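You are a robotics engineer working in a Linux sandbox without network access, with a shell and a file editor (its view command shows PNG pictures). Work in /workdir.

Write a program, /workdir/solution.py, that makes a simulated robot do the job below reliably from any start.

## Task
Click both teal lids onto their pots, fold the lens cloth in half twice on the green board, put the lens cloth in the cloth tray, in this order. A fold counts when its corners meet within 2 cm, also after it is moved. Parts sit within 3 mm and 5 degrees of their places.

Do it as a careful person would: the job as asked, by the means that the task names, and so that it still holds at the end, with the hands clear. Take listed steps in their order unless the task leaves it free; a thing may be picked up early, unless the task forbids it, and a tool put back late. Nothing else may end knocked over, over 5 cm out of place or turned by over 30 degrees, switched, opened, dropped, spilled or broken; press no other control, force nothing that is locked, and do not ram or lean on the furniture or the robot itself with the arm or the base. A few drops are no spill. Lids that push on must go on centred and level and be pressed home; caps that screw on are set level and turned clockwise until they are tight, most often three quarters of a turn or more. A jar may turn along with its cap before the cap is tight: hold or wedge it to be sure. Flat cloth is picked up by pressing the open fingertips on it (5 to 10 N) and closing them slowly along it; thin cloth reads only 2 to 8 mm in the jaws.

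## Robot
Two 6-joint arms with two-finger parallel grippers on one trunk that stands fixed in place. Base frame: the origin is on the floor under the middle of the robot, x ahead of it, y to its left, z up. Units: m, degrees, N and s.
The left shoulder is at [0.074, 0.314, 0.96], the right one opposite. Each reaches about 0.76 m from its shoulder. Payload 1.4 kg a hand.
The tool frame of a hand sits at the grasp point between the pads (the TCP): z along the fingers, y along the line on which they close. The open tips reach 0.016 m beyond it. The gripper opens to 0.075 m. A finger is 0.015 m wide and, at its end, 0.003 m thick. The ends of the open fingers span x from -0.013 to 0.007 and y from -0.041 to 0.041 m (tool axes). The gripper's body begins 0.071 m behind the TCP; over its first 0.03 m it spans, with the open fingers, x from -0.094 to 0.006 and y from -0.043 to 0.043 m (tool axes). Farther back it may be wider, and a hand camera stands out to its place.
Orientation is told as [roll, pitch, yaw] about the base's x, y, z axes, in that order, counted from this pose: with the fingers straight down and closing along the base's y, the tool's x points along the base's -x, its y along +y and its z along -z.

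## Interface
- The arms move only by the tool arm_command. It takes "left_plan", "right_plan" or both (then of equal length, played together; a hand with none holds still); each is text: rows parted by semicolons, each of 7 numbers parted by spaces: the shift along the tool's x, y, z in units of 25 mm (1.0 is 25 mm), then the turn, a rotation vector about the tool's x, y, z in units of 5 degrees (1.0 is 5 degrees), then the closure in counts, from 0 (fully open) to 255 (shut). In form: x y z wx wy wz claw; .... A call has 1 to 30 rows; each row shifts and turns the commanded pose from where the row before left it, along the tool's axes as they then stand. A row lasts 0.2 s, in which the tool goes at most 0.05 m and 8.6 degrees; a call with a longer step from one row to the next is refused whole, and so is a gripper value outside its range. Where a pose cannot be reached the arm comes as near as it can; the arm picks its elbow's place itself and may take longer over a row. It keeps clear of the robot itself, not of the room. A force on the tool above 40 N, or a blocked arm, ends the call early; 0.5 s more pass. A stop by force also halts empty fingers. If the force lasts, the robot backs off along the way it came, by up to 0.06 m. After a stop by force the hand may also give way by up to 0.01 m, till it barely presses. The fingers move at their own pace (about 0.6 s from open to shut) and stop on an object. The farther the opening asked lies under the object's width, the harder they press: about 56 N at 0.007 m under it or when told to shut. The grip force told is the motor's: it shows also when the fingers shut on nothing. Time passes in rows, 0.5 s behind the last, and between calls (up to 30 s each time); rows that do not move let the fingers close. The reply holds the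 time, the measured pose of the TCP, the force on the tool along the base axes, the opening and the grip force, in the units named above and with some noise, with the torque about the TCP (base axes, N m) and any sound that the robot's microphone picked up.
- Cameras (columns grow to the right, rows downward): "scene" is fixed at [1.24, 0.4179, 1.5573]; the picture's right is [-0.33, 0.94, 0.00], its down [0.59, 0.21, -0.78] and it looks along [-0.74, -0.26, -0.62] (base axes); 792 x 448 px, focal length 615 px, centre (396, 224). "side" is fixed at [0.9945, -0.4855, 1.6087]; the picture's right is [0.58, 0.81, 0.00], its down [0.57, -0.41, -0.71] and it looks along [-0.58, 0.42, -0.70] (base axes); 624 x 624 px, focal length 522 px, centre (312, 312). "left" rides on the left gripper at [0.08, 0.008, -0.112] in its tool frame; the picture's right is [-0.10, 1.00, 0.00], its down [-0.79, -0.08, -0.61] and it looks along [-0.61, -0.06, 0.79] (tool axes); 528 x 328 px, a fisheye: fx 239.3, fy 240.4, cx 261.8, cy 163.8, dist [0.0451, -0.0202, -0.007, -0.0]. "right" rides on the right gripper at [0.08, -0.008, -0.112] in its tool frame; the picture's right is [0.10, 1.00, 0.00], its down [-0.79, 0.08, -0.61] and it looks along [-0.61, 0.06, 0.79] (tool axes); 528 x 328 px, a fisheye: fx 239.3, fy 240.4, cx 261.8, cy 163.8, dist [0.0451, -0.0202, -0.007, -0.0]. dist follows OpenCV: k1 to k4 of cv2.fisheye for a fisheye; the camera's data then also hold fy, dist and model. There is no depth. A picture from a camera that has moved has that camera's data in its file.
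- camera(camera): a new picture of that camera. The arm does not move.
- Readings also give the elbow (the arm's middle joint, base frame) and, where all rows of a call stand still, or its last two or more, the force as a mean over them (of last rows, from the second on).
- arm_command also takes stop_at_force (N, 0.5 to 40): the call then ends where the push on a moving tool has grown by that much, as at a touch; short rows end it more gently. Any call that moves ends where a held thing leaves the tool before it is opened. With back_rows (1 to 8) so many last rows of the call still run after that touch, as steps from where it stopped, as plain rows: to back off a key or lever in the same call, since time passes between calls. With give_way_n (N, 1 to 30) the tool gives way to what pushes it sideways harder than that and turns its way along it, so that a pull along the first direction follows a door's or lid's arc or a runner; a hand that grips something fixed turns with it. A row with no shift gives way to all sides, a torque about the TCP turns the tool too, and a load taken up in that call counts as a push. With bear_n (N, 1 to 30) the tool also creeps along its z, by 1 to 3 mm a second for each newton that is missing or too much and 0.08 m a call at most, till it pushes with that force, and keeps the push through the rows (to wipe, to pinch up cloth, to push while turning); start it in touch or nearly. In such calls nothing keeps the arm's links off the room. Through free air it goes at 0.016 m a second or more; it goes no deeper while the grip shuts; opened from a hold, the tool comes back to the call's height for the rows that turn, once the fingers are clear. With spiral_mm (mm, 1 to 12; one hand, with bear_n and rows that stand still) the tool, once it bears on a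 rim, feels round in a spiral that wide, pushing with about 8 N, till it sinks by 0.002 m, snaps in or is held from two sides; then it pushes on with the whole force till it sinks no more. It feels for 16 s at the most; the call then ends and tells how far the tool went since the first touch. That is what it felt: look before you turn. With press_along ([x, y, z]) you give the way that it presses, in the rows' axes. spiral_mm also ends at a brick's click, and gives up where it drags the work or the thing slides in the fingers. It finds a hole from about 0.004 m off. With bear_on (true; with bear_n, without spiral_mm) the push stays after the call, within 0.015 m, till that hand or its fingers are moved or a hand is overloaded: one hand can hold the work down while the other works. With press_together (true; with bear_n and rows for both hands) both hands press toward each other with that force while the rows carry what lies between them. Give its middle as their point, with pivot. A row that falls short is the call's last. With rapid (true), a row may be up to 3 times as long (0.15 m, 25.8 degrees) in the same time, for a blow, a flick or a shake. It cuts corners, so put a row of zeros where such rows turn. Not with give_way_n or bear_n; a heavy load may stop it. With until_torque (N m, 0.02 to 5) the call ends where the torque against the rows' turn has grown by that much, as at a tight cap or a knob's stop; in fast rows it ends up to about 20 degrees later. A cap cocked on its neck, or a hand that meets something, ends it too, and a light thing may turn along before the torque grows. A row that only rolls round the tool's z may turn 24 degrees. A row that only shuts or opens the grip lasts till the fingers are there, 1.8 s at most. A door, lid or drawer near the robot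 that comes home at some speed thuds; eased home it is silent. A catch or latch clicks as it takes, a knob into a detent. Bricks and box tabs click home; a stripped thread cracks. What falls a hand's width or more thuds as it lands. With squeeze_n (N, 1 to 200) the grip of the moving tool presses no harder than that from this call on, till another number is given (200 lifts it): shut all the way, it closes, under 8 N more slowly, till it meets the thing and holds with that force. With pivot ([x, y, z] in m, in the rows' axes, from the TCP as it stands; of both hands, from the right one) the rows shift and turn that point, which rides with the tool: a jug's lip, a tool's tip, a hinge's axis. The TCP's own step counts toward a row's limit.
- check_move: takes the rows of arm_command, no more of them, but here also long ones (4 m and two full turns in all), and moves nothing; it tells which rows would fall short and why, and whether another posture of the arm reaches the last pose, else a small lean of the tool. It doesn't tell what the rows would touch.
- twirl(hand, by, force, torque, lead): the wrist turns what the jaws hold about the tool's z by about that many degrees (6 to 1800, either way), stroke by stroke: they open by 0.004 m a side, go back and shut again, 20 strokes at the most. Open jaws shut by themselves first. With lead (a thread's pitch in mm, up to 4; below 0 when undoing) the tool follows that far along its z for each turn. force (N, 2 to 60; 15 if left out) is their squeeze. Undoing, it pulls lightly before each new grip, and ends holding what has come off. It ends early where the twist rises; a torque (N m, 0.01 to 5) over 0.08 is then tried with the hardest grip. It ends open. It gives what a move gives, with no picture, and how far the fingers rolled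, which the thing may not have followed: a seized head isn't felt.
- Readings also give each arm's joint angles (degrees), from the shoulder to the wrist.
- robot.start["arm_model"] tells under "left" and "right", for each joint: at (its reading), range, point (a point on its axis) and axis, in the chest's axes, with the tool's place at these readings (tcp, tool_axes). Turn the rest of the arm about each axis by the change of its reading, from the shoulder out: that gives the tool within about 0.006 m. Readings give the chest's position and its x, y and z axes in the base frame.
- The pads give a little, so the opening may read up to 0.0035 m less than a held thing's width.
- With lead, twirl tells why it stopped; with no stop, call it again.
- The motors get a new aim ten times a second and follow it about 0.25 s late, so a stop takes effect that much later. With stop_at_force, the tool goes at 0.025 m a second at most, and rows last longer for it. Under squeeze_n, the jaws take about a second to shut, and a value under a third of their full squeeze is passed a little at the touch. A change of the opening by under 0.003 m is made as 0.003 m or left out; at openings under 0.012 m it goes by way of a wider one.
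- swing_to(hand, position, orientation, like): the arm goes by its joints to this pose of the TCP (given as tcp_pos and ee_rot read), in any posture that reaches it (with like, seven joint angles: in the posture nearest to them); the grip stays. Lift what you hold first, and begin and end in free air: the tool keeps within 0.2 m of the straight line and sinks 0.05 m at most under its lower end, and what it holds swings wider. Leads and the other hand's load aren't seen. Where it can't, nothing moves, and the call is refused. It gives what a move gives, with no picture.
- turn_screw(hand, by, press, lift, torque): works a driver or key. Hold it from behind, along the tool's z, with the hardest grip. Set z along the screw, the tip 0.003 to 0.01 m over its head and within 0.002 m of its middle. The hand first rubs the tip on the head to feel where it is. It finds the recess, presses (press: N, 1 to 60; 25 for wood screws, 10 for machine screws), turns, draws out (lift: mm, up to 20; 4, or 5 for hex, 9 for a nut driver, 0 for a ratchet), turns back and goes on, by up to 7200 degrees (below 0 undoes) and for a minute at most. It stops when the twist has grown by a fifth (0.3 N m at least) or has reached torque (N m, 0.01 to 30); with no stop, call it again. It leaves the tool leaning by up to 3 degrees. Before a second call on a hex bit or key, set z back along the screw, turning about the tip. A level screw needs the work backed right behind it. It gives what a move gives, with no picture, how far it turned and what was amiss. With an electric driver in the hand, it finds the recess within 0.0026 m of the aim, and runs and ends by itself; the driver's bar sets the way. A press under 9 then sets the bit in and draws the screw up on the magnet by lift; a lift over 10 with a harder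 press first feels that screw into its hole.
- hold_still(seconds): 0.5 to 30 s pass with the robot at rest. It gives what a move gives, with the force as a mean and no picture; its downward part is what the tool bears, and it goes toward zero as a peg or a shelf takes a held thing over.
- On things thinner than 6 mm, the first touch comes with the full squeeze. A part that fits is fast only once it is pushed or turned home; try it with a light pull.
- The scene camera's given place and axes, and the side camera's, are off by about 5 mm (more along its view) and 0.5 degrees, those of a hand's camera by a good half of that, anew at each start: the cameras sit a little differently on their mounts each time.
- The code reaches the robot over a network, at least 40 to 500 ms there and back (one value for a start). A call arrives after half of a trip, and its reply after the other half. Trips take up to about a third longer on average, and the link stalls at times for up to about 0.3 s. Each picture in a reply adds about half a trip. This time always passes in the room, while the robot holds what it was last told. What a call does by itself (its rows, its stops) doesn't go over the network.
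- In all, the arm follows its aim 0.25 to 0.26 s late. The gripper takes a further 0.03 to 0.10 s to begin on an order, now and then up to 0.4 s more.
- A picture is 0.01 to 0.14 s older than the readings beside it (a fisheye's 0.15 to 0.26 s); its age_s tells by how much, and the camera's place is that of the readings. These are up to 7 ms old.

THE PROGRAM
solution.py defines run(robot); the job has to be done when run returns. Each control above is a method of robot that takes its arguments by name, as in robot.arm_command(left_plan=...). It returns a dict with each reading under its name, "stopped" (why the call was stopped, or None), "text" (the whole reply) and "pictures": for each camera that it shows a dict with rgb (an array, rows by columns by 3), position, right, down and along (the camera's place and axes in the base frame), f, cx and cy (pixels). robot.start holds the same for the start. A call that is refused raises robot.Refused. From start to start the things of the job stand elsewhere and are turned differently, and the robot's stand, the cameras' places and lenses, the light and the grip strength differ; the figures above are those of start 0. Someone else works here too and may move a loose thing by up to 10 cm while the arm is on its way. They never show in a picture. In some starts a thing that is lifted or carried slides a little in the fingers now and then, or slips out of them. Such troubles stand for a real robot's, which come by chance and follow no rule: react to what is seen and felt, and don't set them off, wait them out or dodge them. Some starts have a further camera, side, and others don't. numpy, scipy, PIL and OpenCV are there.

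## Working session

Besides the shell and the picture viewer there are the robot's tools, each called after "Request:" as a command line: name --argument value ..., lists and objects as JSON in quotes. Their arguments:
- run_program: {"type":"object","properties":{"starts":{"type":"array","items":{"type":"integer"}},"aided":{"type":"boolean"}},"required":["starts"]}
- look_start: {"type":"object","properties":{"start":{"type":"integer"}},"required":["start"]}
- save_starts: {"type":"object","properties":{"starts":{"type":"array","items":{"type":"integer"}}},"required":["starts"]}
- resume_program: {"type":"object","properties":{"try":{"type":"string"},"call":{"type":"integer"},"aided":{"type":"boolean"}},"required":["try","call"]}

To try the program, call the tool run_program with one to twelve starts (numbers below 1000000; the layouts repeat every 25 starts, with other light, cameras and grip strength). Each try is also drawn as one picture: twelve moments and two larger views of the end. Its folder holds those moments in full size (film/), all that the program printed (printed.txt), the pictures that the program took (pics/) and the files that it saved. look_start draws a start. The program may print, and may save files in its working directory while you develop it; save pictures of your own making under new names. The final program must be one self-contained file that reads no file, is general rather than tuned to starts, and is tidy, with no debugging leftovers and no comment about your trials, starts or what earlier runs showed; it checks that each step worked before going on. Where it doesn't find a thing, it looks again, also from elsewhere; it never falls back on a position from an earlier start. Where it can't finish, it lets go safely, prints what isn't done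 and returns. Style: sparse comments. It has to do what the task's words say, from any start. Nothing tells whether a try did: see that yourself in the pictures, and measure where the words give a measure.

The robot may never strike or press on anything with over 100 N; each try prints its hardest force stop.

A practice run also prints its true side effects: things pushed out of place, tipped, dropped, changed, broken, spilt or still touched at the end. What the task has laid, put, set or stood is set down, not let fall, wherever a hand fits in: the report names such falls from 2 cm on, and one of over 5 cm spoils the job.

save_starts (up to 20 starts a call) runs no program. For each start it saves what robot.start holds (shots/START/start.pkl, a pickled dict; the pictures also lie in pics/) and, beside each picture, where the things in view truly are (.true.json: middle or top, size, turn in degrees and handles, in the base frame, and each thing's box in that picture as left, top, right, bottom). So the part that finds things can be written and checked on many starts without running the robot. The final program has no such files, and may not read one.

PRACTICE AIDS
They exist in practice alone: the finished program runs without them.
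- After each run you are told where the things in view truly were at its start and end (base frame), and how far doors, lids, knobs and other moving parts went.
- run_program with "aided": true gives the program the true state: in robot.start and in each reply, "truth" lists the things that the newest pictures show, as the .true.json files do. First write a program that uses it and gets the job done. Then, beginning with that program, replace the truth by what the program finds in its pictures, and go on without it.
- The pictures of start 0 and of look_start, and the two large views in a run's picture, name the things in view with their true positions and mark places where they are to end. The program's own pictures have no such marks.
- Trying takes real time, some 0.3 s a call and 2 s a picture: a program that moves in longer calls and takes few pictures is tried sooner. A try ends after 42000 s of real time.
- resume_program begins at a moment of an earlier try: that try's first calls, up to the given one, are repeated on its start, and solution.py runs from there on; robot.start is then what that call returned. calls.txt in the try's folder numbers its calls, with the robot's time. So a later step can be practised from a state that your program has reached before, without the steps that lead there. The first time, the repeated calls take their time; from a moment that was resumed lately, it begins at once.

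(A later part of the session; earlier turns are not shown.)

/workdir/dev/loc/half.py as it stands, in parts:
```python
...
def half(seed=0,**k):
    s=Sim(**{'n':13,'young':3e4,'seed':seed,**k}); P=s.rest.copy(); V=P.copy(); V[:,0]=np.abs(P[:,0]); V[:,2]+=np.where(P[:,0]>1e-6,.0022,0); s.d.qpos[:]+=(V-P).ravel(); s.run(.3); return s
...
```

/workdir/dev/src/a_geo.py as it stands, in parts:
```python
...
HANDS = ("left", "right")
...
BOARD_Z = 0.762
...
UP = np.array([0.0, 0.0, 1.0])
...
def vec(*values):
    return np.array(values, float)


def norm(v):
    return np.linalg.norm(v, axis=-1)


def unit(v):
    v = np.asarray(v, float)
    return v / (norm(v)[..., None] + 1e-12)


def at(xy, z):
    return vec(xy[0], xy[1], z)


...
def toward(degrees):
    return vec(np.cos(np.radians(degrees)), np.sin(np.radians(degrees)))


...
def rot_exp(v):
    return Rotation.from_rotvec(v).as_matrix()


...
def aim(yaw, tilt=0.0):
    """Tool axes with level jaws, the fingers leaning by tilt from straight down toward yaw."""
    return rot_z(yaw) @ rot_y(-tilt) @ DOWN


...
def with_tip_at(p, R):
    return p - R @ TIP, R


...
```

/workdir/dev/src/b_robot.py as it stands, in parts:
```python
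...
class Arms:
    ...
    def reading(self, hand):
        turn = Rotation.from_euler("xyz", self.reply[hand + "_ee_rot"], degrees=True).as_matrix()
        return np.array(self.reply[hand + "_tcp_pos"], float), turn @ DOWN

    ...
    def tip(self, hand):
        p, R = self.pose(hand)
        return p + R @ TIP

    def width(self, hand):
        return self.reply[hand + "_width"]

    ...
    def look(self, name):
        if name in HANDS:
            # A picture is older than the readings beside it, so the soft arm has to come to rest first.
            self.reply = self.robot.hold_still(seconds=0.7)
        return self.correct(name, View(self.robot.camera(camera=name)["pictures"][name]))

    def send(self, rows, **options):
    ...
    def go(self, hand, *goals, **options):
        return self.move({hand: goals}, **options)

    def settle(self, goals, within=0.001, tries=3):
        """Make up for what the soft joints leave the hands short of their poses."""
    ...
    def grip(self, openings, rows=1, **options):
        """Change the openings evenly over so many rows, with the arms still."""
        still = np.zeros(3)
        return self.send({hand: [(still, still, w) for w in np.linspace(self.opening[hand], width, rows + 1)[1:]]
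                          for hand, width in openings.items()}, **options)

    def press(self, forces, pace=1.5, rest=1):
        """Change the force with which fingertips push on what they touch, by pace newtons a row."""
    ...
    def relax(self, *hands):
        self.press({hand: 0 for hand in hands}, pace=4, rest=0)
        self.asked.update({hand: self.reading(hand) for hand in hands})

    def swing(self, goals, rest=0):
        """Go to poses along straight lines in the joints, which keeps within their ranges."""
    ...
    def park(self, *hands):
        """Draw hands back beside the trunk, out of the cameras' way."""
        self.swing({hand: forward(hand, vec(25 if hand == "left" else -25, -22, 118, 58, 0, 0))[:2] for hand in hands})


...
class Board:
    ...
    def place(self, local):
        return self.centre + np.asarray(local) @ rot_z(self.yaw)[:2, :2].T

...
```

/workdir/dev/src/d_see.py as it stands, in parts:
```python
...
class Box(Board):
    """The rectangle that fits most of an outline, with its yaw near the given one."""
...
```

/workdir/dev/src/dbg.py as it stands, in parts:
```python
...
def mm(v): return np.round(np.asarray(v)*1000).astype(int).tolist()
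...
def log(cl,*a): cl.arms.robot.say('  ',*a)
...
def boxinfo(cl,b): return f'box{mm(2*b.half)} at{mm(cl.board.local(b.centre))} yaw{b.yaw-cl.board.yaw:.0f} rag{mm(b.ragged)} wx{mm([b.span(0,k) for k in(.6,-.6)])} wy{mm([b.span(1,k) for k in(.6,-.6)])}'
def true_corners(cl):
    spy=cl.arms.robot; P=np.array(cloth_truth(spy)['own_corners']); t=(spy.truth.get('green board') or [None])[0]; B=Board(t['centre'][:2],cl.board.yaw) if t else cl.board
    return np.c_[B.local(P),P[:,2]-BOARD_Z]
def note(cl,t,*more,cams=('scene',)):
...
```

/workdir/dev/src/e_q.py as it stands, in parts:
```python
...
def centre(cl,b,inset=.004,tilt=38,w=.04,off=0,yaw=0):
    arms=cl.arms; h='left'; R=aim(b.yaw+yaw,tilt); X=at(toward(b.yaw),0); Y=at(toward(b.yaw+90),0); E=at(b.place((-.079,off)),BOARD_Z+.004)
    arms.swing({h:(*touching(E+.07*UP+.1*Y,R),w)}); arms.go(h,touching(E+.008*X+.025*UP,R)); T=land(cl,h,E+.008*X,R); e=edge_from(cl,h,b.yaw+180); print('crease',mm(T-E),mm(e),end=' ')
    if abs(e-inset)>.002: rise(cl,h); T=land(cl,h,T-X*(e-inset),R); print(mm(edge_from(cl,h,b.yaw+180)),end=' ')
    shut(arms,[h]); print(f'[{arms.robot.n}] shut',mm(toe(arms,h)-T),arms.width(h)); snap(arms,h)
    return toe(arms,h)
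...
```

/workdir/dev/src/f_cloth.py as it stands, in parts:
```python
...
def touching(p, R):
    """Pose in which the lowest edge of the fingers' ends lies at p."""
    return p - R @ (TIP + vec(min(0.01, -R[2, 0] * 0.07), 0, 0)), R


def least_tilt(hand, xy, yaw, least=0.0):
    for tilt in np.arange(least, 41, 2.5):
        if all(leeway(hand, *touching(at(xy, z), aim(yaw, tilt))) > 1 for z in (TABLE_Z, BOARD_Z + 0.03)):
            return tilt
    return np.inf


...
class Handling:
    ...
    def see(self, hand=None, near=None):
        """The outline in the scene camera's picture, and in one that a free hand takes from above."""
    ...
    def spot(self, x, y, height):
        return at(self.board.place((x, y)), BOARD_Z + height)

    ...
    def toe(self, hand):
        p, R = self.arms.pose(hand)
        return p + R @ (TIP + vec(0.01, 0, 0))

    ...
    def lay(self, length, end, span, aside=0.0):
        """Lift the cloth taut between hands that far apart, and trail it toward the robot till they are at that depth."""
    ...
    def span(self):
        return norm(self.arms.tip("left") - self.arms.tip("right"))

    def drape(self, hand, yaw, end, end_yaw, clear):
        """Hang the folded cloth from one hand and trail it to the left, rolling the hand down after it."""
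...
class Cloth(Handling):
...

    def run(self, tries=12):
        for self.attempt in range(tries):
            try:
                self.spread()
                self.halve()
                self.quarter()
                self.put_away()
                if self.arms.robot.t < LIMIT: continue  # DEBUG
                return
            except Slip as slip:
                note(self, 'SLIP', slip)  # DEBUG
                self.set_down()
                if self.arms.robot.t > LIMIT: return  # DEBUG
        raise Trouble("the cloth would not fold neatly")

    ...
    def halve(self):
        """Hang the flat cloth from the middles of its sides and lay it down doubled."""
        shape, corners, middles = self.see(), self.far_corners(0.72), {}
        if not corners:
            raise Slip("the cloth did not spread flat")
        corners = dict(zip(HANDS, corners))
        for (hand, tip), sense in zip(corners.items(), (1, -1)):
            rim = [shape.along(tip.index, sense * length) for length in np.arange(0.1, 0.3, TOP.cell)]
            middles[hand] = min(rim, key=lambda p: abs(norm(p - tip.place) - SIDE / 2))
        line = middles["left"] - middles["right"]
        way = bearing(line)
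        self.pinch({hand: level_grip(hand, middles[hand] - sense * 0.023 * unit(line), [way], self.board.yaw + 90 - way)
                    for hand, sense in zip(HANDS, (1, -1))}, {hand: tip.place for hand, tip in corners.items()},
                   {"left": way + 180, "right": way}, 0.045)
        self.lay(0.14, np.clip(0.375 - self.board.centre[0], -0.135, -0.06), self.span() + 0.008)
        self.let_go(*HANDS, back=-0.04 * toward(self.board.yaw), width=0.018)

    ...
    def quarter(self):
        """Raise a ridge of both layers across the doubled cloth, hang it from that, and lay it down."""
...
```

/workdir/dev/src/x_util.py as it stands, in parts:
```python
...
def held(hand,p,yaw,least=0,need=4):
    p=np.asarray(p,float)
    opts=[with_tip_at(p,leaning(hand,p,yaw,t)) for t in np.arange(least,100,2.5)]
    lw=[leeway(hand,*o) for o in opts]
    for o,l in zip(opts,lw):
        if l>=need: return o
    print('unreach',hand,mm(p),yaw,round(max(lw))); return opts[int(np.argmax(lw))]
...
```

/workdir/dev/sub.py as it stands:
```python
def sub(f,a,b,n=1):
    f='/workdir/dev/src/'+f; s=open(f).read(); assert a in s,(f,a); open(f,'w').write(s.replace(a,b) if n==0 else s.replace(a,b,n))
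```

```bash
cd /workdir/dev && cat > src/g_t1.py <<'E'

def tryp(cl,h,xy,yaw,tilt,w,bear,rows):
    a=cl.arms; p=at(xy,BOARD_Z); R=aim(yaw,tilt); z=np.zeros(3)
    a.swing({h:(*touching(p+.06*UP,R),w)}); a.go(h,touching(p+.016*UP,R),rest=1); a.settle({h:touching(p+.014*UP,R)},.0015,2); a.go(h,touching(p+.005*UP,R),step=.006)
    if bear>0:
        a.send({h:[(z,z,w)]*6},bear_n=bear); t=a.tip(h)
        st=a.send({h:[(z,z,o) for o in np.linspace(w,0,rows+1)[1:]]+[(z,z,0)]*3},bear_n=bear,squeeze_n=200)
    else:
        a.press({h:bear*UP},pace=2); t=a.tip(h); st=a.grip({h:0},rows,squeeze_n=200); a.relax(h)
    w0=a.width(h); f=a.reply[h+'_finger_force']; t1=a.tip(h); a.asked[h]=a.reading(h); a.look(h)
    a.go(h,touching(p+.05*UP,R),step=.012,rest=1); a.look(h)
    log(cl,'try',h,yaw,tilt,w,bear,rows,'z',mm(t-p),mm(t1-p),'w',w0,f,a.width(h),st,mm(true_corners(cl)))
    a.go(h,touching(p+.012*UP,R),step=.015); a.grip({h:w},5); a.go(h,touching(p+.06*UP,R))
def T1(cl):
    b=Box(cl.see().rim,cl.board.yaw); log(cl,boxinfo(cl,b),mm(true_corners(cl))); y=b.yaw
    tryp(cl,'right',b.place((.03,-.105)),y,0,.075,8,15)
    tryp(cl,'right',b.place((.02,.0)),y,0,.075,15,6)
    tryp(cl,'right',b.place((.02,.1)),y+90,0,.075,8,15)
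    tryp(cl,'right',b.place((.0,.05)),y+45,0,.06,-8,20)
    tryp(cl,'right',b.place((.0,-.06)),y+90,0,.075,25,3)
    cl.arms.park('right')
E
./x 'T1(cl)' g_t1.py
```

```text
built
```

Request:
resume_program --try "086_start3" --call 102 --aided true

```text
start 3: the program ran to its end; ended at 345 s after 77 calls; force stops 0; side effects: none; picture: runs/088_start3/film.png
truly, at the start (base frame, m): lens pad holder middle [0.497, 0.203, 0.774], turned -100.0 degrees; teal lid middle [0.386, 0.254, 0.756], turned -82.0 degrees; teal lid middle [0.368, 0.176, 0.756], turned -77.0 degrees; lens cloth middle [0.407, -0.404, 0.773], its own corners [[0.504, -0.349, 0.755], [0.487, -0.452, 0.751], [0.443, -0.432, 0.76], [0.308, -0.344, 0.751]], 25% lying open; green board top [0.461, -0.084, 0.762], turned -91.0 degrees; cloth tray top [0.391, 0.478, 0.754], turned -93.0 degrees; cloth tray middle [0.391, 0.478, 0.76], turned -93.0 degrees; green board middle [0.461, -0.084, 0.756], turned -91.0 degrees; memory chip middle [0.604, 0.594, 0.757], turned -90.0 degrees; microchip middle [0.604, 0.646, 0.757], turned -90.0 degrees
truly, at the end (base frame, m): lens pad holder middle [0.497, 0.203, 0.774], turned -100.0 degrees; teal lid middle [0.386, 0.254, 0.756], turned -82.0 degrees; teal lid middle [0.368, 0.176, 0.756], turned -77.0 degrees; lens cloth middle [0.451, -0.088, 0.768], its own corners [[0.527, 0.044, 0.763], [0.514, 0.066, 0.766], [0.511, -0.244, 0.763], [0.526, -0.195, 0.763]], 43% lying open; green board top [0.461, -0.084, 0.762], turned -91.0 degrees; cloth tray top [0.391, 0.478, 0.754], turned -93.0 degrees; cloth tray middle [0.391, 0.478, 0.76], turned -93.0 degrees; antistatic bag middle [0.33, -0.66, 0.761], turned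 -100.0 degrees; antistatic bag middle [0.5, -0.635, 0.77], turned -78.0 degrees; relay middle [0.599, -0.396, 0.765], turned -82.0 degrees; capacitor middle [0.614, -0.479, 0.77], turned -82.0 degrees; open parts tray middle [0.625, -0.435, 0.767], turned -82.0 degrees; relay middle [0.635, -0.391, 0.765], turned -82.0 degrees; terminal block middle [0.639, -0.433, 0.76], turned -82.0 degrees; green board middle [0.461, -0.084, 0.756], turned -91.0 degrees; capacitor middle [0.647, -0.474, 0.77], turned -82.0 degrees
```

```bash
cd /workdir/dev && cut -c1-260 ../runs/088_start3/notes.txt; W=.45 PX=400 python3 v.py crop 4 330 88_3:3-200
```

```text
[1] t200    box[163, 311] at[-22, 1] yaw-0 rag6 wx[168, 163] wy[316, 308] [[53, 158, 2], [51, 150, 1], [51, -159, 1], [52, -157, 1]]
[12] t224    try right -0.9367823023157982 0 0.075 8 15 z [-1, -1, 5] [-1, -2, 4] w 0.0026 7.1 0.0026 None [[80, 122, 1], [51, 150, 3], [51, -159, 1], [43, -128, 6]]
[27] t252    try right -0.9367823023157982 0 0.075 15 6 z [2, 2, 5] [3, 4, 4] w 0.0042 7.0 0.0021 None [[81, 78, 21], [51, 151, 4], [51, -159, 1], [54, -125, 5]]
[42] t282    try right 89.0632176976842 0 0.075 8 15 z [-4, -3, 7] [-8, -4, 6] w 0.0022 7.3 0.0022 None [[57, 115, 2], [51, 151, 4], [51, -159, 1], [54, -125, 5]]
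[58] t308    try right 44.0632176976842 0 0.06 -8 20 z [2, 1, 5] [1, 1, 7] w 0.0021 54.2 0.0021 None [[53, 120, 3], [50, 151, 4], [51, -159, 1], [54, -125, 5]]
[73] t336    try right 89.0632176976842 0 0.075 25 3 z [2, 0, 4] [-1, -1, 3] w 0.0057 8.6 0.0022 None [[64, 129, 1], [51, 151, 4], [52, -159, 1], [56, -91, 4]]
```

View /workdir/dev/s1.png

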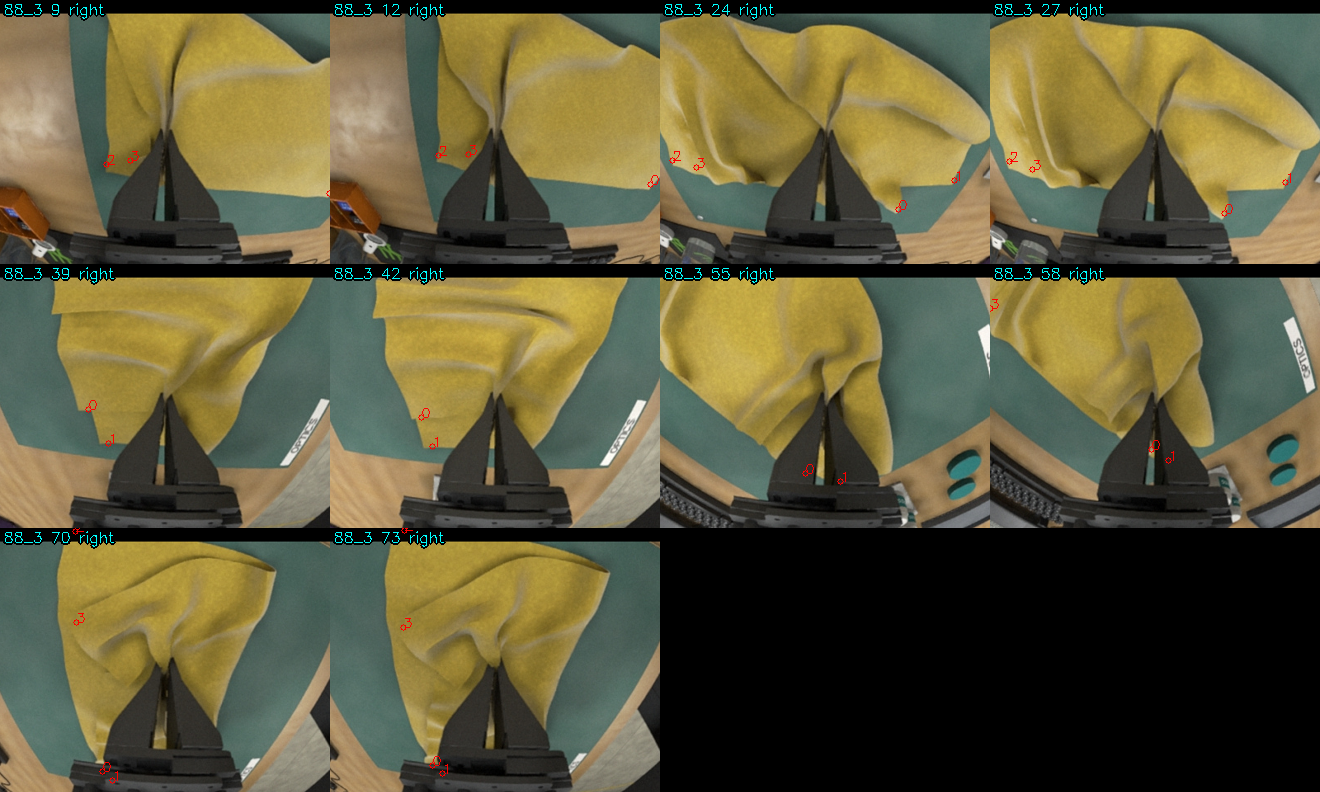

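```bash
cd /workdir/dev && python3 st.py 'flat' 86 | cut -c1-150 | head -30; python3 - <<'E'
from sub import sub
sub('f_cloth.py',"self.lay(0.14, np.clip(0.375 - self.board.centre[0], -0.135, -0.06), self.span() + 0.008)","self.lay(0.14, np.clip(self.CREASE_X - self.board.centre[0], -0.135, -0.02), self.span() + 0.008)")
sub('f_cloth.py','''    def run(self, tries=12):''','''    CREASE_X = 0.375

    def run(self, tries=12):''')
E
cat > src/g_var.py <<'E'

class Var(Cloth):
    CREASE_X=.43; pics=True; path=((0,.04),(-.04,.04),(-.08,.04)); stages=((.018,.016),(.008,.012),(.003,0)); grip_x=.098
    def halve(s):
        s.see(); P=true_corners(s); k=np.argsort(P[:,0]); near,far=[sorted(j,key=lambda i:P[i,1]) for j in(k[:2],k[2:])]
        s.order=[far[0],near[0],near[1],far[1]]; super().halve()
    def raise_ridge(s,hand,box,crease):
        arms=s.arms; out=at(toward(box.yaw),0); R=aim(box.yaw,10); crease=s.toe(hand)
        for x,z in s.path:
            arms.go(hand,touching(crease+x*out+z*UP,R),step=.012,rest=1)
            if s.pics: arms.look(hand); note(s,'primed',x,z)
        crease=crease+x*out
        arms.go(hand,touching(crease+.006*UP,R),step=.012); arms.grip({hand:.014},2); arms.go(hand,touching(crease+.065*UP,R),step=.02,rest=1); note(s,'primed',cams=['scene',hand])
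        ridge=crease+s.grip_x*out; R=aim(box.yaw,min(least_tilt(hand,ridge,box.yaw,10),30))
        arms.go(hand,(*touching(ridge+.065*UP,R),.04),touching(ridge+.035*UP,R),rest=1); arms.settle({hand:touching(ridge+.03*UP,R)},.001,2)
        for z,o in s.stages:
            arms.go(hand,touching(ridge+z*UP,R),step=.006,rest=1); s.pics and arms.look(hand); arms.grip({hand:o},3,squeeze_n=200)
        note(s,'straddle',mm(s.toe(hand)-ridge),arms.width(hand),cams=[hand])
def Q(cl,half=True):
    try: half and cl.halve(); cl.quarter(); cl.see(); note(cl,'quarter')
    except Slip as e: note(cl,'SLIP',e)
E
./x 'Q(Var(arms,board))' g_var.py
```

```text
86_0 [113] t235 flat area 0.89 across 322 tip[106, 148] a87 runs[308, 322] c2:4 tip[57, -170] a107 runs[72, 260] c3:11 [[-154, -128], [-152, 158], [10
86_0 [117] t245 flat area 0.9 across 319 tip[105, 149] a90 runs[306, 322] c2:3 tip[53, -166] a105 runs[324, 232] c3:7 [[-162, -130], [-152, 156], [103
86_0 [121] t253 flat area 0.87 across 319 tip[103, 148] a90 runs[308, 322] c2:3 tip[52, -166] a106 runs[324, 228] c3:8 [[-171, -152], [-155, 145], [10
86_0 [122] t253 SLIP the cloth did not spread flat [[-171, -152], [-155, 145], [101, 146], [58, -162]] open 0.83 top 18
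86_3 [77] t148 flat area 0.74 across 312 tip[43, 174] a87 runs[182, 318] c0:3 tip[69, -137] a83 runs[320, 224] c3:5 [[42, 172], [-135, 144], [-151, -1
86_3 [81] t157 flat area 0.78 across 311 tip[44, 173] a84 runs[178, 316] c0:3 tip[69, -137] a83 runs[318, 232] c3:4 [[41, 172], [-141, 143], [-155, -1
86_7 [81] t141 flat area 0.84 across 325 tip[102, 121] a90 runs[274, 332] c0:2 tip[43, -198] a100 runs[336, 92] c3:13 [[100, 119], [-140, 145], [-157,
86_7 [85] t151 flat area 0.85 across 326 tip[99, 126] a93 runs[274, 330] c0:1 tip[46, -196] a99 runs[334, 86] c3:12 [[98, 125], [-141, 146], [-157, -1
86_7 [89] t159 flat area 0.89 across 327 tip[99, 126] a91 runs[280, 334] c0:1 tip[47, -197] a94 runs[334, 88] c3:13 [[98, 125], [-151, 143], [-169, -1
86_7 [90] t159 SLIP the cloth did not spread flat [[98, 125], [-151, 143], [-169, -147], [50, -185]] open 0.84 top 15
86_12 [140] t304 flat area 0.68 across 314 tip[15, 145] a101 runs[188, 284] c3:3 tip[74, -163] a83 runs[302, 242] c0:2 [[72, -162], [-161, -124], [-16
86_12 [144] t312 flat area 0.69 across 307 tip[15, 146] a99 runs[202, 258] c3:2 tip[64, -157] a80 runs[52, 146] c0:1 [[64, -156], [-168, -86], [-204, 
86_12 [145] t312 SLIP the cloth did not spread flat [[64, -156], [-168, -86], [-204, 164], [13, 147]] open 0.69 top 22
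86_17 [75] t172 flat area 0.84 across 319 tip[102, 141] a95 runs[298, 320] c0:3 tip[81, -177] a76 runs[322, 54] c3:6 [[100, 139], [-142, 148], [-157, 
86_17 [79] t183 flat area 0.85 across 318 tip[104, 136] a99 runs[300, 320] c0:2 tip[80, -182] a77 runs[324, 54] c3:7 [[101, 134], [-140, 143], [-159, 
86_17 [83] t191 flat area 0.9 across 320 tip[102, 137] a96 runs[302, 322] c0:2 tip[80, -182] a75 runs[324, 54] c3:8 [[100, 135], [-133, 140], [-168, -
86_17 [84] t191 SLIP the cloth did not spread flat [[100, 135], [-133, 140], [-168, -142], [77, -175]] open 0.86 top 20
86_20 [89] t163 flat area 0.77 across 304 tip[59, 144] a73 runs[210, 22] c2:19 tip[88, -159] a90 runs[250, 276] c1:4 [[-140, -132], [83, -158], [70, 1
86_20 [93] t173 flat area 0.77 across 318 tip[54, 161] a87 runs[110, 194] c2:18 tip[84, -156] a94 runs[288, 272] c1:3 [[-143, -136], [81, -155], [61, 
86_20 [97] t180 flat area 0.84 across 319 tip[56, 161] a90 runs[136, 256] c2:18 tip[84, -157] a88 runs[310, 292] c1:4 [[-177, -139], [80, -155], [61, 
86_20 [98] t180 SLIP the cloth did not spread flat [[-177, -139], [80, -155], [61, 144], [-137, 158]] open 0.8 top 20
86_23 [82] t172 flat area 0.73 across 300 tip[25, 136] a26 runs[24, 28] c0:6 tip[90, -156] a79 runs[174, 266] c1:7 [[31, 140], [89, -149], [-154, -127
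86_23 [86] t183 flat area 0.75 across 275 tip[57, 131] a100 runs[204, 212] c0:30 tip[96, -141] a87 runs[186, 272] c1:5 [[62, 101], [96, -136], [-150, 
86_23 [90] t191 flat area 0.76 across 275 tip[56, 132] a103 runs[234, 208] c0:31 tip[96, -141] a88 runs[176, 268] c1:4 [[62, 101], [96, -136], [-151, 
86_23 [91] t191 SLIP the cloth did not spread flat [[62, 101], [96, -136], [-151, -145], [-143, 116]] open 0.69 top 40
86_23 [152] t305 flat area 0.74 across 284 tip[75, 111] a94 runs[152, 206] c1:2 tip[39, -170] a82 runs[272, 48] c0:5 [[40, -166], [73, 111], [-164, 13
86_23 [156] t315 flat area 0.78 across 284 tip[57, 89] a72 runs[70, 50] c1:10 tip[41, -194] a121 runs[48, 62] c0:28 [[61, -174], [62, 98], [-166, 132]
86_23 [160] t324 flat area 0.8 across 296 tip[66, 103] a77 runs[86, 64] c1:4 tip[44, -193] a116 runs[30, 180] c0:24 [[59, -174], [62, 101], [-210, 135
86_23 [161] t324 SLIP the cloth did not spread flat [[59, -174], [62, 101], [-210, 135], [-225, -110]] open 0.8 top 16
86_24 [175] t333 flat area 0.62 across 319 tip[96, 147] a87 runs[260, 326] c2:4 tip[72, -171] a89 runs[326, 276] c1:3 [[-157, -143], [73, -168], [94, 
built
```

Request:
resume_program --try "086_start3" --call 80 --aided true

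```text
start 3: the program ran to its end; ended at 274 s after 78 calls; force stops 0; side effects: optics cloth is still touched; picture: runs/089_start3/film.png
truly, at the start (base frame, m): lens pad holder middle [0.497, 0.203, 0.774], turned -100.0 degrees; teal lid middle [0.386, 0.254, 0.756], turned -82.0 degrees; teal lid middle [0.368, 0.176, 0.756], turned -77.0 degrees; lens cloth middle [0.407, -0.404, 0.773], its own corners [[0.504, -0.349, 0.755], [0.487, -0.452, 0.751], [0.443, -0.432, 0.76], [0.308, -0.344, 0.751]], 25% lying open; green board top [0.461, -0.084, 0.762], turned -91.0 degrees; cloth tray top [0.391, 0.478, 0.754], turned -93.0 degrees; cloth tray middle [0.391, 0.478, 0.76], turned -93.0 degrees; green board middle [0.461, -0.084, 0.756], turned -91.0 degrees; memory chip middle [0.604, 0.594, 0.757], turned -90.0 degrees; microchip middle [0.604, 0.646, 0.757], turned -90.0 degrees
truly, at the end (base frame, m): lens pad holder middle [0.497, 0.203, 0.774], turned -100.0 degrees; teal lid middle [0.386, 0.254, 0.756], turned -82.0 degrees; teal lid middle [0.368, 0.176, 0.756], turned -77.0 degrees; lens cloth middle [0.429, -0.083, 0.767], its own corners [[0.53, 0.005, 0.763], [0.521, 0.027, 0.763], [0.509, -0.195, 0.763], [0.503, -0.191, 0.764]], 39% lying open; green board top [0.461, -0.084, 0.762], turned -91.0 degrees; cloth tray top [0.391, 0.478, 0.754], turned -93.0 degrees; green board middle [0.461, -0.084, 0.756], turned -91.0 degrees; cloth tray middle [0.391, 0.478, 0.76], turned -93.0 degrees; cordless keyboard middle [0.795, -0.075, 0.764], turned -92.0 degrees; relay middle [0.599, -0.396, 0.765], turned -82.0 degrees; relay middle [0.635, -0.391, 0.765], turned -82.0 degrees; water bottle middle [0.748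, -0.312, 0.864], turned -125.0 degrees; open parts tray middle [0.625, -0.435, 0.767], turned -82.0 degrees; bottle cap middle [0.748, -0.312, 0.971], turned -125.0 degrees; capacitor middle [0.614, -0.479, 0.77], turned -82.0 degrees; capacitor middle [0.647, -0.474, 0.77], turned -82.0 degrees
```

```bash
cd /workdir/dev; R=$(ls ../runs | tail -1); echo $R; cut -c1-220 ../runs/$R/notes.txt; W=.45 PX=420 python3 v.py crop 4 330 89_3:25-200
```

```text
089_start3
[2] t157 flat area 0.78 across 310 tip[44, 172] a85 runs[176, 318] c0:3 tip[69, -137] a83 runs[318, 232] c3:4 [[41, 172], [-141, 143], [-155, -151], [65, -135]] open 0.74 top 23
[14] t181    pinch l yaw -86 tilt 0.0 shift [-5, -6] off [-2, 0, 6] w 0.002
[14] t181    pinch r yaw 94 tilt 0.0 shift [-3, 1] off [0, 0, 5] w 0.002
[16] t186 hung span 253 253 [-0.  2.  0.] [[204, 162], [180, 148], [156, -138], [178, -149]] open 0.13 top 182 l:w0.002 r:w0.002
[21] t197 half box[157, 312] at[35, 3] yaw-1 rag6 wx[155, 160] wy[317, 306] pairs [-19, -10, 0] [0, -1, 1] span 309 open 0.48 top 22
[24] t202    right box[157, 315] at[38, 3] yaw-1 rag6 wx[148, 163] wy[320, 309]
[31] t211    crease gap 6.3 [0, -1, 0]
[40] t221    crease gap 3.5 [0, -1, 0]
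[43] t232    crease w 0.0017
[47] t236 primed 0 0.04 pairs [4, -3, 0] [6, -6, -2] span 294 open 0.44 top 58
[51] t240 primed -0.04 0.04 pairs [2, -8, 1] [6, -5, -1] span 251 open 0.41 top 63
[55] t244 primed -0.08 0.04 pairs [1, -8, 1] [7, -5, -1] span 217 open 0.39 top 64
[61] t252 primed pairs [2, -8, 0] [7, -5, -1] span 217 open 0.4 top 42
[77] t273 straddle [1, 1, 4] 0.0018 pairs [9, -22, 0] [6, -4, -1] span 209 open 0.39 top 39
[78] t273 SLIP only one layer was caught [[68, 90], [59, 112], [49, -110], [43, -106]] open 0.39 top 39 r:w0.0018
```

View /workdir/dev/s1.png

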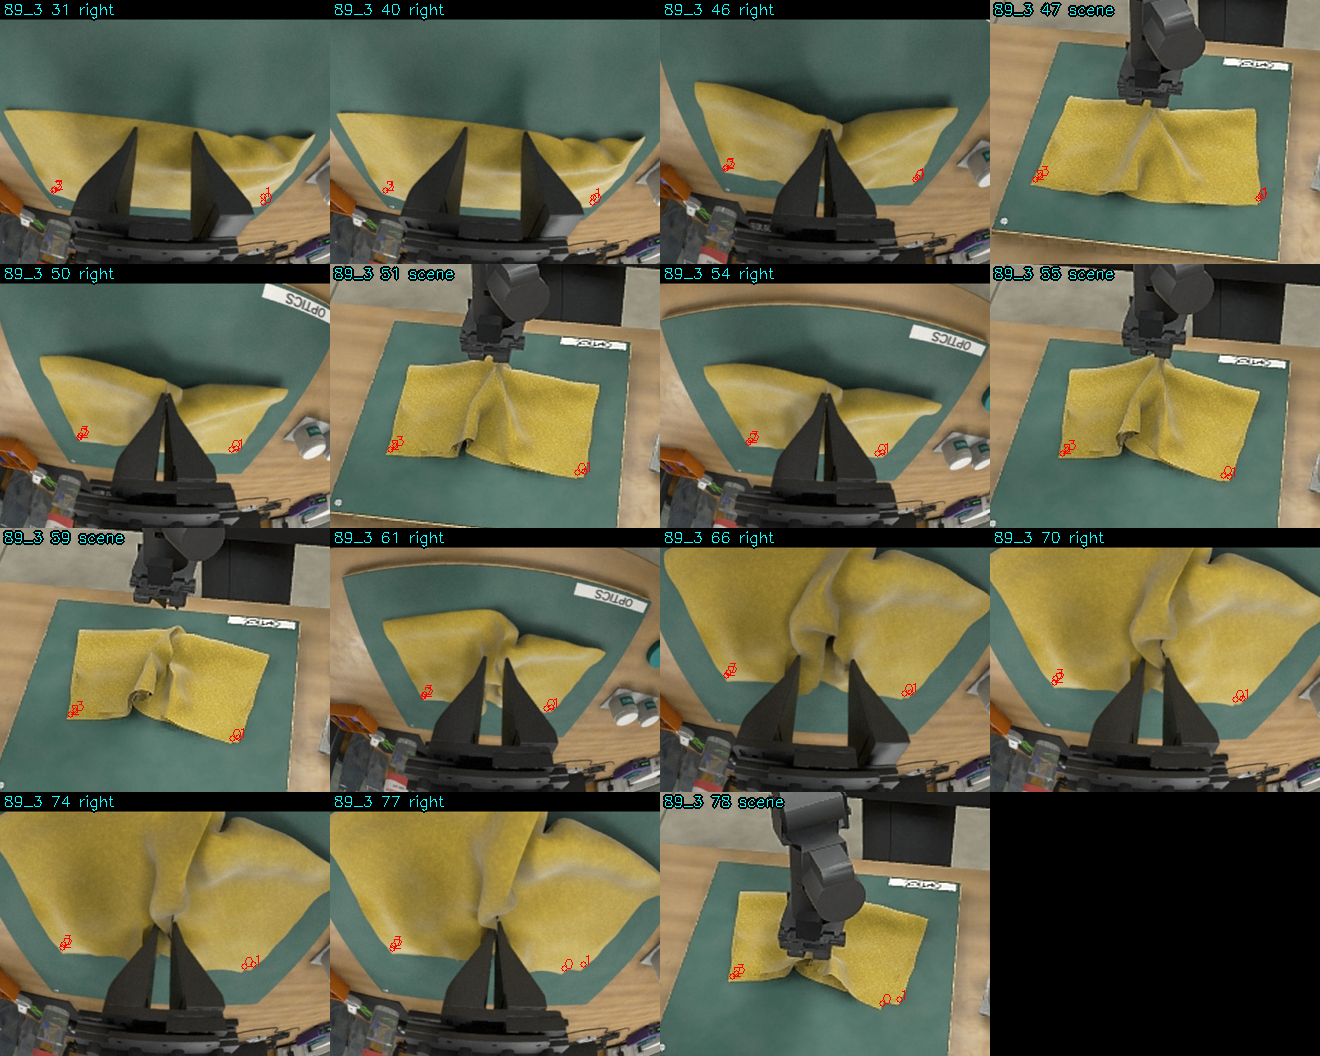

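```bash
cd /workdir/dev && cat > src/g_t1.py <<'E'

def corner_push(cl,h,K,way,w=.035,start=.004,steps=(.012,.008,.008,.008,.008),floor=BOARD_Z,force=2):
    a=cl.arms; yaw=way+180; D=at(toward(way),0); p=at(K,floor)-start*D-.007*D; R=aim(yaw,least_tilt(h,K,yaw,0)); z=np.zeros(3)
    a.swing({h:(*touching(p+.06*UP,R),w)}); a.go(h,touching(p+.018*UP,R),rest=1); a.settle({h:touching(p+.014*UP,R)},.001,2); a.go(h,touching(p+.001*UP,R),step=.006); a.press({h:-force*UP}); t=a.tip(h)
    a.look(h); note(cl,'quarter','landed',mm(t-p),least_tilt(h,K,yaw,0))
    for s in steps:
        n=int(np.ceil(s/.004)); a.send({h:[(a.asked[h][1].T@D*s/n,z,w)]*n}); a.look(h); note(cl,'quarter','push',mm(a.tip(h)-t),mm(true_corners(cl).mean(0)),mm(true_corners(cl)[:,2]))
    a.relax(h); p=a.tip(h); a.go(h,with_tip_at(p-.012*D+.006*UP,R),with_tip_at(p-.015*D+.06*UP,R),step=.01); a.look(h); note(cl,'quarter','off',mm(true_corners(cl).mean(0)))
def T1(cl):
    cl.arms.park(*HANDS); b=Box(cl.see('right').rim,cl.board.yaw); note(cl,'quarter',boxinfo(cl,b))
    corner_push(cl,'right',b.place(b.half*(1,-1)),b.yaw+135); cl.arms.park('right'); cl.see()
E
./x 'T1(cl)' g_t1.py
```

```text
built
```

Request:
resume_program --try "086_start24" --call 260 --aided true

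```text
start 24: the program ran to its end; ended at 506 s after 34 calls; force stops 0; side effects: none; picture: runs/090_start24/film.png
truly, at the start (base frame, m): lens pad holder middle [0.57, 0.094, 0.774], turned 37.0 degrees; teal lid middle [0.449, 0.153, 0.756], turned -80.0 degrees; teal lid middle [0.442, 0.064, 0.756], turned -69.0 degrees; lens cloth middle [0.465, -0.514, 0.769], its own corners [[0.581, -0.49, 0.755], [0.527, -0.573, 0.752], [0.473, -0.557, 0.779], [0.388, -0.417, 0.751]], 30% lying open; green board top [0.526, -0.183, 0.762], turned -90.0 degrees; cloth tray top [0.461, 0.348, 0.754], turned -83.0 degrees; cloth tray middle [0.461, 0.348, 0.76], turned -83.0 degrees; green board middle [0.526, -0.183, 0.756], turned -90.0 degrees; memory chip middle [0.654, 0.494, 0.757], turned -90.0 degrees; microchip middle [0.654, 0.546, 0.757], turned -90.0 degrees
truly, at the end (base frame, m): lens pad holder middle [0.57, 0.094, 0.774], turned 37.0 degrees; teal lid middle [0.449, 0.153, 0.756], turned -80.0 degrees; teal lid middle [0.442, 0.064, 0.756], turned -69.0 degrees; lens cloth middle [0.449, -0.154, 0.768], its own corners [[0.543, -0.206, 0.765], [0.547, -0.196, 0.763], [0.536, -0.189, 0.763], [0.527, -0.209, 0.764]], 25% lying open; green board top [0.526, -0.183, 0.762], turned -90.0 degrees; cloth tray top [0.461, 0.348, 0.754], turned -83.0 degrees; cloth tray middle [0.461, 0.348, 0.76], turned -83.0 degrees; green board middle [0.526, -0.183, 0.756], turned -90.0 degrees; antistatic bag middle [0.38, -0.76, 0.761], turned -100.0 degrees
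```

```bash
cd /workdir/dev && R=$(ls ../runs | tail -1); echo $R; cut -c1-220 ../runs/$R/notes.txt; W=.35 PX=300 python3 v.py crop 5 280 90_24:3-200
```

```text
090_start24
[5] t473 quarter box[160, 167] at[-81, 32] yaw18 rag4 wx[159, 163] wy[169, 162] GAP 23 rel[[5,-6],[8,4],[-2,11],[-11,-9]] open 0.26 top 34
[13] t485 quarter landed [9, -4, 5] 12.5 GAP 23 rel[[5,-6],[8,4],[-2,11],[-11,-9]] open 0.26 top 34
[16] t488 quarter push [-1, 2, 1] [12, -18, 1] [3, 0, 0, 1] GAP 23 rel[[5,-6],[8,4],[-2,11],[-11,-9]] open 0.26 top 34
[19] t490 quarter push [-2, 3, 1] [12, -18, 1] [3, 0, 0, 1] GAP 23 rel[[5,-6],[8,4],[-2,11],[-11,-9]] open 0.26 top 34
[22] t493 quarter push [-6, 5, 1] [12, -18, 1] [3, 0, 0, 1] GAP 23 rel[[5,-6],[8,4],[-2,11],[-11,-9]] open 0.26 top 34
[25] t495 quarter push [-12, 8, 1] [12, -18, 1] [3, 0, 0, 1] GAP 23 rel[[5,-6],[8,4],[-2,11],[-11,-9]] open 0.26 top 34
[28] t498 quarter push [-19, 12, 1] [12, -18, 1] [3, 0, 0, 1] GAP 23 rel[[5,-6],[8,4],[-2,11],[-11,-9]] open 0.26 top 34
[32] t502 quarter off [12, -17, 2] GAP 24 rel[[5,-6],[9,4],[-2,11],[-11,-9]] open 0.25 top 34
```

View /workdir/dev/s1.png

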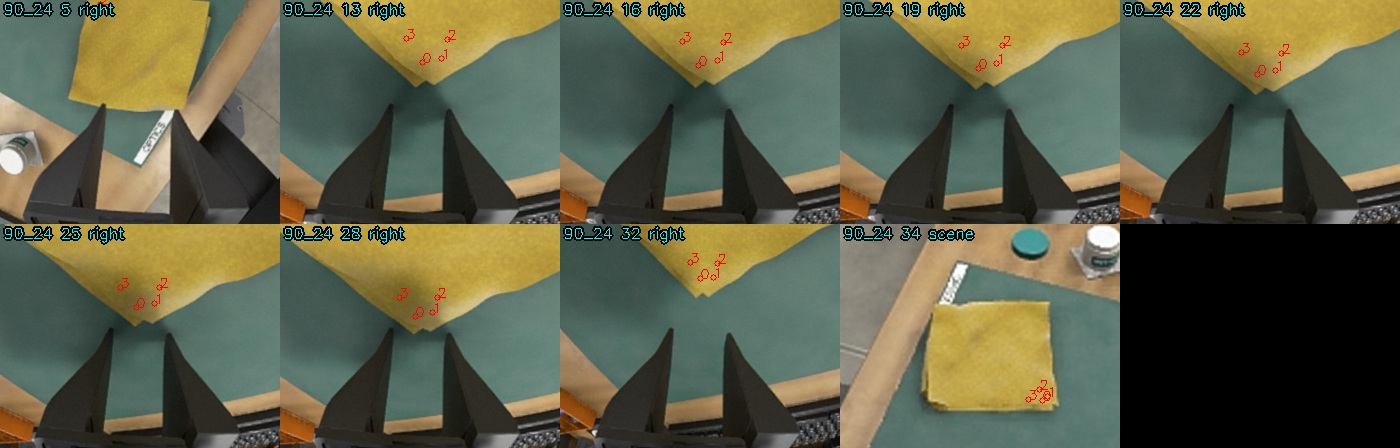

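```bash
cd /workdir/dev && cat > src/g_t1.py <<'E'

def slide(a,h,goal,w):
    for _ in range(6):
        d=(goal-a.tip(h))*vec(1,1,0)
        if norm(d)<.002: break
        d=unit(d)*min(norm(d)+.002,.016); n=int(np.ceil(norm(d)/.004)); a.send({h:[(a.asked[h][1].T@d/n,np.zeros(3),w)]*n})
def corner_push(cl,h,K,way,w=.035,depths=(.015,.025,.035,.045),floor=BOARD_Z,force=2):
    a=cl.arms; yaw=way+180; D=at(toward(way),0); p=at(K,floor)-.002*D; R=aim(yaw,least_tilt(h,K,yaw,0)); z=np.zeros(3)
    a.swing({h:(*touching(p+.06*UP,R),w)}); a.go(h,touching(p+.018*UP,R),rest=1); a.settle({h:touching(p+.014*UP,R)},.001,2); a.go(h,touching(p+.001*UP,R),step=.006); a.press({h:-force*UP}); t=a.tip(h)
    a.look(h); note(cl,'quarter','landed',mm(t-p),least_tilt(h,K,yaw,0))
    for s in depths:
        slide(a,h,t+s*D,w); a.look(h); note(cl,'quarter','push',mm(a.tip(h)-t),mm(true_corners(cl).mean(0)),mm(true_corners(cl)[:,2]))
    a.relax(h); p=a.tip(h); a.go(h,with_tip_at(p-.012*D+.006*UP,R),with_tip_at(p-.015*D+.06*UP,R),step=.01); a.look(h); note(cl,'quarter','off',mm(true_corners(cl).mean(0)))
def T1(cl):
    cl.arms.park(*HANDS); b=Box(cl.see('right').rim,cl.board.yaw); note(cl,'quarter',boxinfo(cl,b))
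    corner_push(cl,'right',b.place(b.half*(1,-1)),b.yaw+135,.025); cl.arms.park('right'); cl.see()
E
./x 'T1(cl)' g_t1.py
```

```text
built
```

Request:
resume_program --try "086_start24" --call 260 --aided true

```text
start 24: the program ran to its end; ended at 515 s after 41 calls; force stops 0; side effects: none; picture: runs/091_start24/film.png
truly, at the start (base frame, m): lens pad holder middle [0.57, 0.094, 0.774], turned 37.0 degrees; teal lid middle [0.449, 0.153, 0.756], turned -80.0 degrees; teal lid middle [0.442, 0.064, 0.756], turned -69.0 degrees; lens cloth middle [0.465, -0.514, 0.769], its own corners [[0.581, -0.49, 0.755], [0.527, -0.573, 0.752], [0.473, -0.557, 0.779], [0.388, -0.417, 0.751]], 30% lying open; green board top [0.526, -0.183, 0.762], turned -90.0 degrees; cloth tray top [0.461, 0.348, 0.754], turned -83.0 degrees; cloth tray middle [0.461, 0.348, 0.76], turned -83.0 degrees; green board middle [0.526, -0.183, 0.756], turned -90.0 degrees; memory chip middle [0.654, 0.494, 0.757], turned -90.0 degrees; microchip middle [0.654, 0.546, 0.757], turned -90.0 degrees
truly, at the end (base frame, m): lens pad holder middle [0.57, 0.094, 0.774], turned 37.0 degrees; teal lid middle [0.449, 0.153, 0.756], turned -80.0 degrees; teal lid middle [0.442, 0.064, 0.756], turned -69.0 degrees; lens cloth middle [0.446, -0.152, 0.769], its own corners [[0.531, -0.204, 0.768], [0.539, -0.195, 0.763], [0.525, -0.189, 0.763], [0.519, -0.202, 0.763]], 25% lying open; green board top [0.526, -0.183, 0.762], turned -90.0 degrees; cloth tray top [0.461, 0.348, 0.754], turned -83.0 degrees; cloth tray middle [0.461, 0.348, 0.76], turned -83.0 degrees; green board middle [0.526, -0.183, 0.756], turned -90.0 degrees; antistatic bag middle [0.38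, -0.76, 0.761], turned -100.0 degrees
```

```bash
cd /workdir/dev && R=$(ls ../runs | tail -1); echo $R; cut -c1-220 ../runs/$R/notes.txt; W=.35 PX=300 python3 v.py crop 4 330 91_24:3-200
```

```text
091_start24
[5] t473 quarter box[160, 167] at[-81, 32] yaw18 rag4 wx[159, 163] wy[170, 162] GAP 23 rel[[5,-6],[8,4],[-2,11],[-11,-9]] open 0.26 top 34
[12] t484 quarter landed [8, -5, 4] 12.5 GAP 23 rel[[5,-6],[8,4],[-2,11],[-11,-9]] open 0.26 top 34
[20] t493 quarter push [-19, 7, 1] [9, -17, 1] [1, 0, 0, 1] GAP 22 rel[[6,-6],[3,5],[0,10],[-8,-10]] open 0.25 top 34
[28] t500 quarter push [-22, 14, 1] [8, -14, 2] [6, 1, 0, 0] GAP 20 rel[[5,-5],[3,5],[1,8],[-9,-9]] open 0.25 top 34
[32] t504 quarter push [-33, 17, 1] [-2, -12, 1] [3, 1, 0, 0] GAP 20 rel[[5,-6],[2,6],[1,9],[-8,-9]] open 0.24 top 34
[35] t507 quarter push [-42, 21, 1] [-11, -8, 0] [1, 0, 0, 0] GAP 19 rel[[5,-6],[2,6],[1,9],[-7,-8]] open 0.24 top 34
[39] t512 quarter off [3, -14, 2] GAP 21 rel[[3,-6],[10,3],[-4,8],[-9,-5]] open 0.25 top 34
```

View /workdir/dev/s1.png

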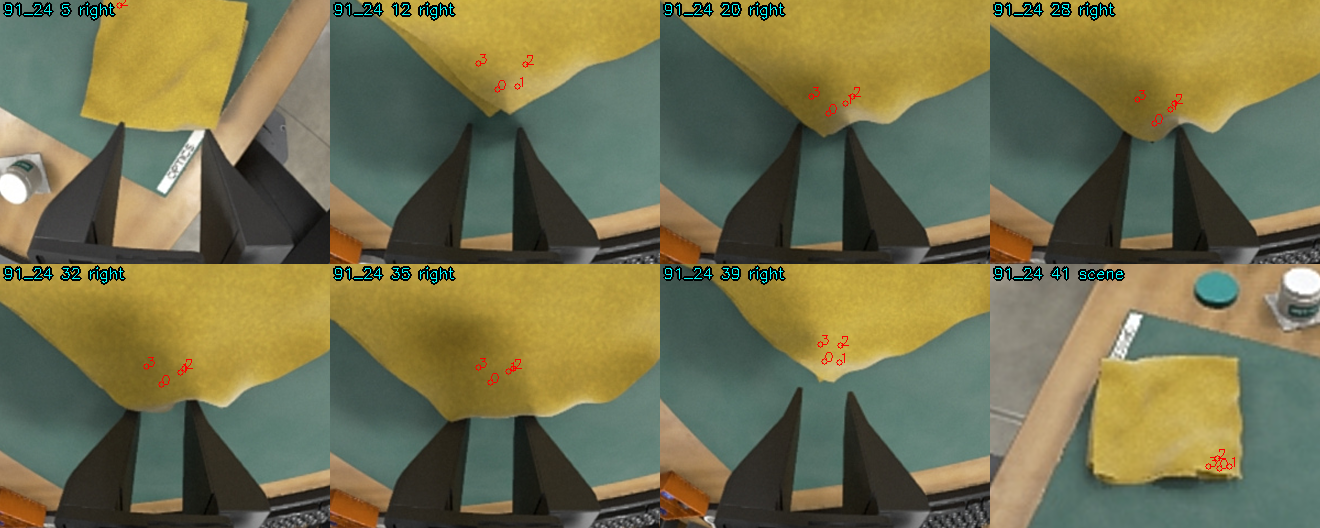

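```bash
cd /workdir/dev && cat > src/g_t1.py <<'E'

def scoop2(cl,h,edge,out,yaw,inner=.056,gap=.008,force=5,stack=.005,n=5,pics=True):
    a=cl.arms; O=at(toward(out),0); w=min(inner+gap,.075); z=np.zeros(3); I=at(edge,BOARD_Z)-inner*O; mid=I+O*w/2
    R=rot_exp(np.cross(UP,O)*stack/w)@aim(yaw,least_tilt(h,mid,yaw,5))
    a.swing({h:(*touching(mid+.08*UP,R),w)}); a.go(h,touching(mid+.025*UP,R),rest=1); a.settle({h:touching(mid+.02*UP,R)},.001,2); a.go(h,touching(mid+.004*UP,R),step=.006); a.press({h:-force*UP},pace=2)
    inn=lambda:a.tip(h)@O-a.width(h)/2; i0=inn(); pics and a.look(h); lag=.003; tr=[mm(a.tip(h)-mid)]
    for o in list(np.linspace(w,.013,n+1)[1:])+[0]:
        sh=a.asked[h][1].T@O*(-(a.opening[h]-o)/2-lag)
        st=a.send({h:[(sh,z,a.opening[h]),(z,z,o)]},squeeze_n=200); lag=.8*np.clip(inn()-i0,-.005,.005); tr.append((mm(inn()-i0),mm(a.tip(h)[2]-BOARD_Z),a.width(h),a.reply[h+'_finger_force'],bool(st))); pics and a.look(h)
    a.grip({h:0}); tr.append((a.width(h),a.reply[h+'_finger_force'])); a.relax(h); cl.held[h]=0.; note(cl,'scoop',tr,cams=[h])
def T1(cl):
    h='right'; cl.arms.park(*HANDS)
    for inner in(.058,.03):
        b=Box(cl.see(h).rim,cl.board.yaw); note(cl,'quarter',boxinfo(cl,b))
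        scoop2(cl,h,b.place((0,b.half[1])),b.yaw+90,b.yaw,inner)
        cl.drape(h,b.yaw,cl.spot(-.07,.05,.012),cl.board.yaw,.21)
    b=Box(cl.see(h).rim,cl.board.yaw); note(cl,'quarter',boxinfo(cl,b))
E
./x 'T1(cl)' g_t1.py
```

```text
built
```

Request:
resume_program --try "086_start24" --call 260 --aided true

```text
start 24: the program ran to its end; ended at 594 s after 88 calls; force stops 0; side effects: none; picture: runs/092_start24/film.png
truly, at the start (base frame, m): lens pad holder middle [0.57, 0.094, 0.774], turned 37.0 degrees; teal lid middle [0.449, 0.153, 0.756], turned -80.0 degrees; teal lid middle [0.442, 0.064, 0.756], turned -69.0 degrees; lens cloth middle [0.465, -0.514, 0.769], its own corners [[0.581, -0.49, 0.755], [0.527, -0.573, 0.752], [0.473, -0.557, 0.779], [0.388, -0.417, 0.751]], 30% lying open; green board top [0.526, -0.183, 0.762], turned -90.0 degrees; cloth tray top [0.461, 0.348, 0.754], turned -83.0 degrees; cloth tray middle [0.461, 0.348, 0.76], turned -83.0 degrees; green board middle [0.526, -0.183, 0.756], turned -90.0 degrees; memory chip middle [0.654, 0.494, 0.757], turned -90.0 degrees; microchip middle [0.654, 0.546, 0.757], turned -90.0 degrees
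truly, at the end (base frame, m): lens pad holder middle [0.57, 0.094, 0.774], turned 37.0 degrees; teal lid middle [0.449, 0.153, 0.756], turned -80.0 degrees; teal lid middle [0.442, 0.064, 0.756], turned -69.0 degrees; lens cloth middle [0.466, -0.19, 0.77], its own corners [[0.544, -0.257, 0.769], [0.54, -0.244, 0.776], [0.515, -0.2, 0.772], [0.548, -0.248, 0.764]], 25% lying open; green board top [0.526, -0.184, 0.762], turned -90.0 degrees; cloth tray top [0.461, 0.348, 0.754], turned -83.0 degrees; green board middle [0.526, -0.184, 0.756], turned -90.0 degrees; cloth tray middle [0.461, 0.348, 0.76], turned -83.0 degrees; relay middle [0.649, -0.496, 0.765], turned -82.0 degrees; cordless keyboard middle [0.845, -0.175, 0.764], turned -92.0 degrees; bottle cap middle [0.798, -0.412, 0.971], turned -125.0 degrees
```

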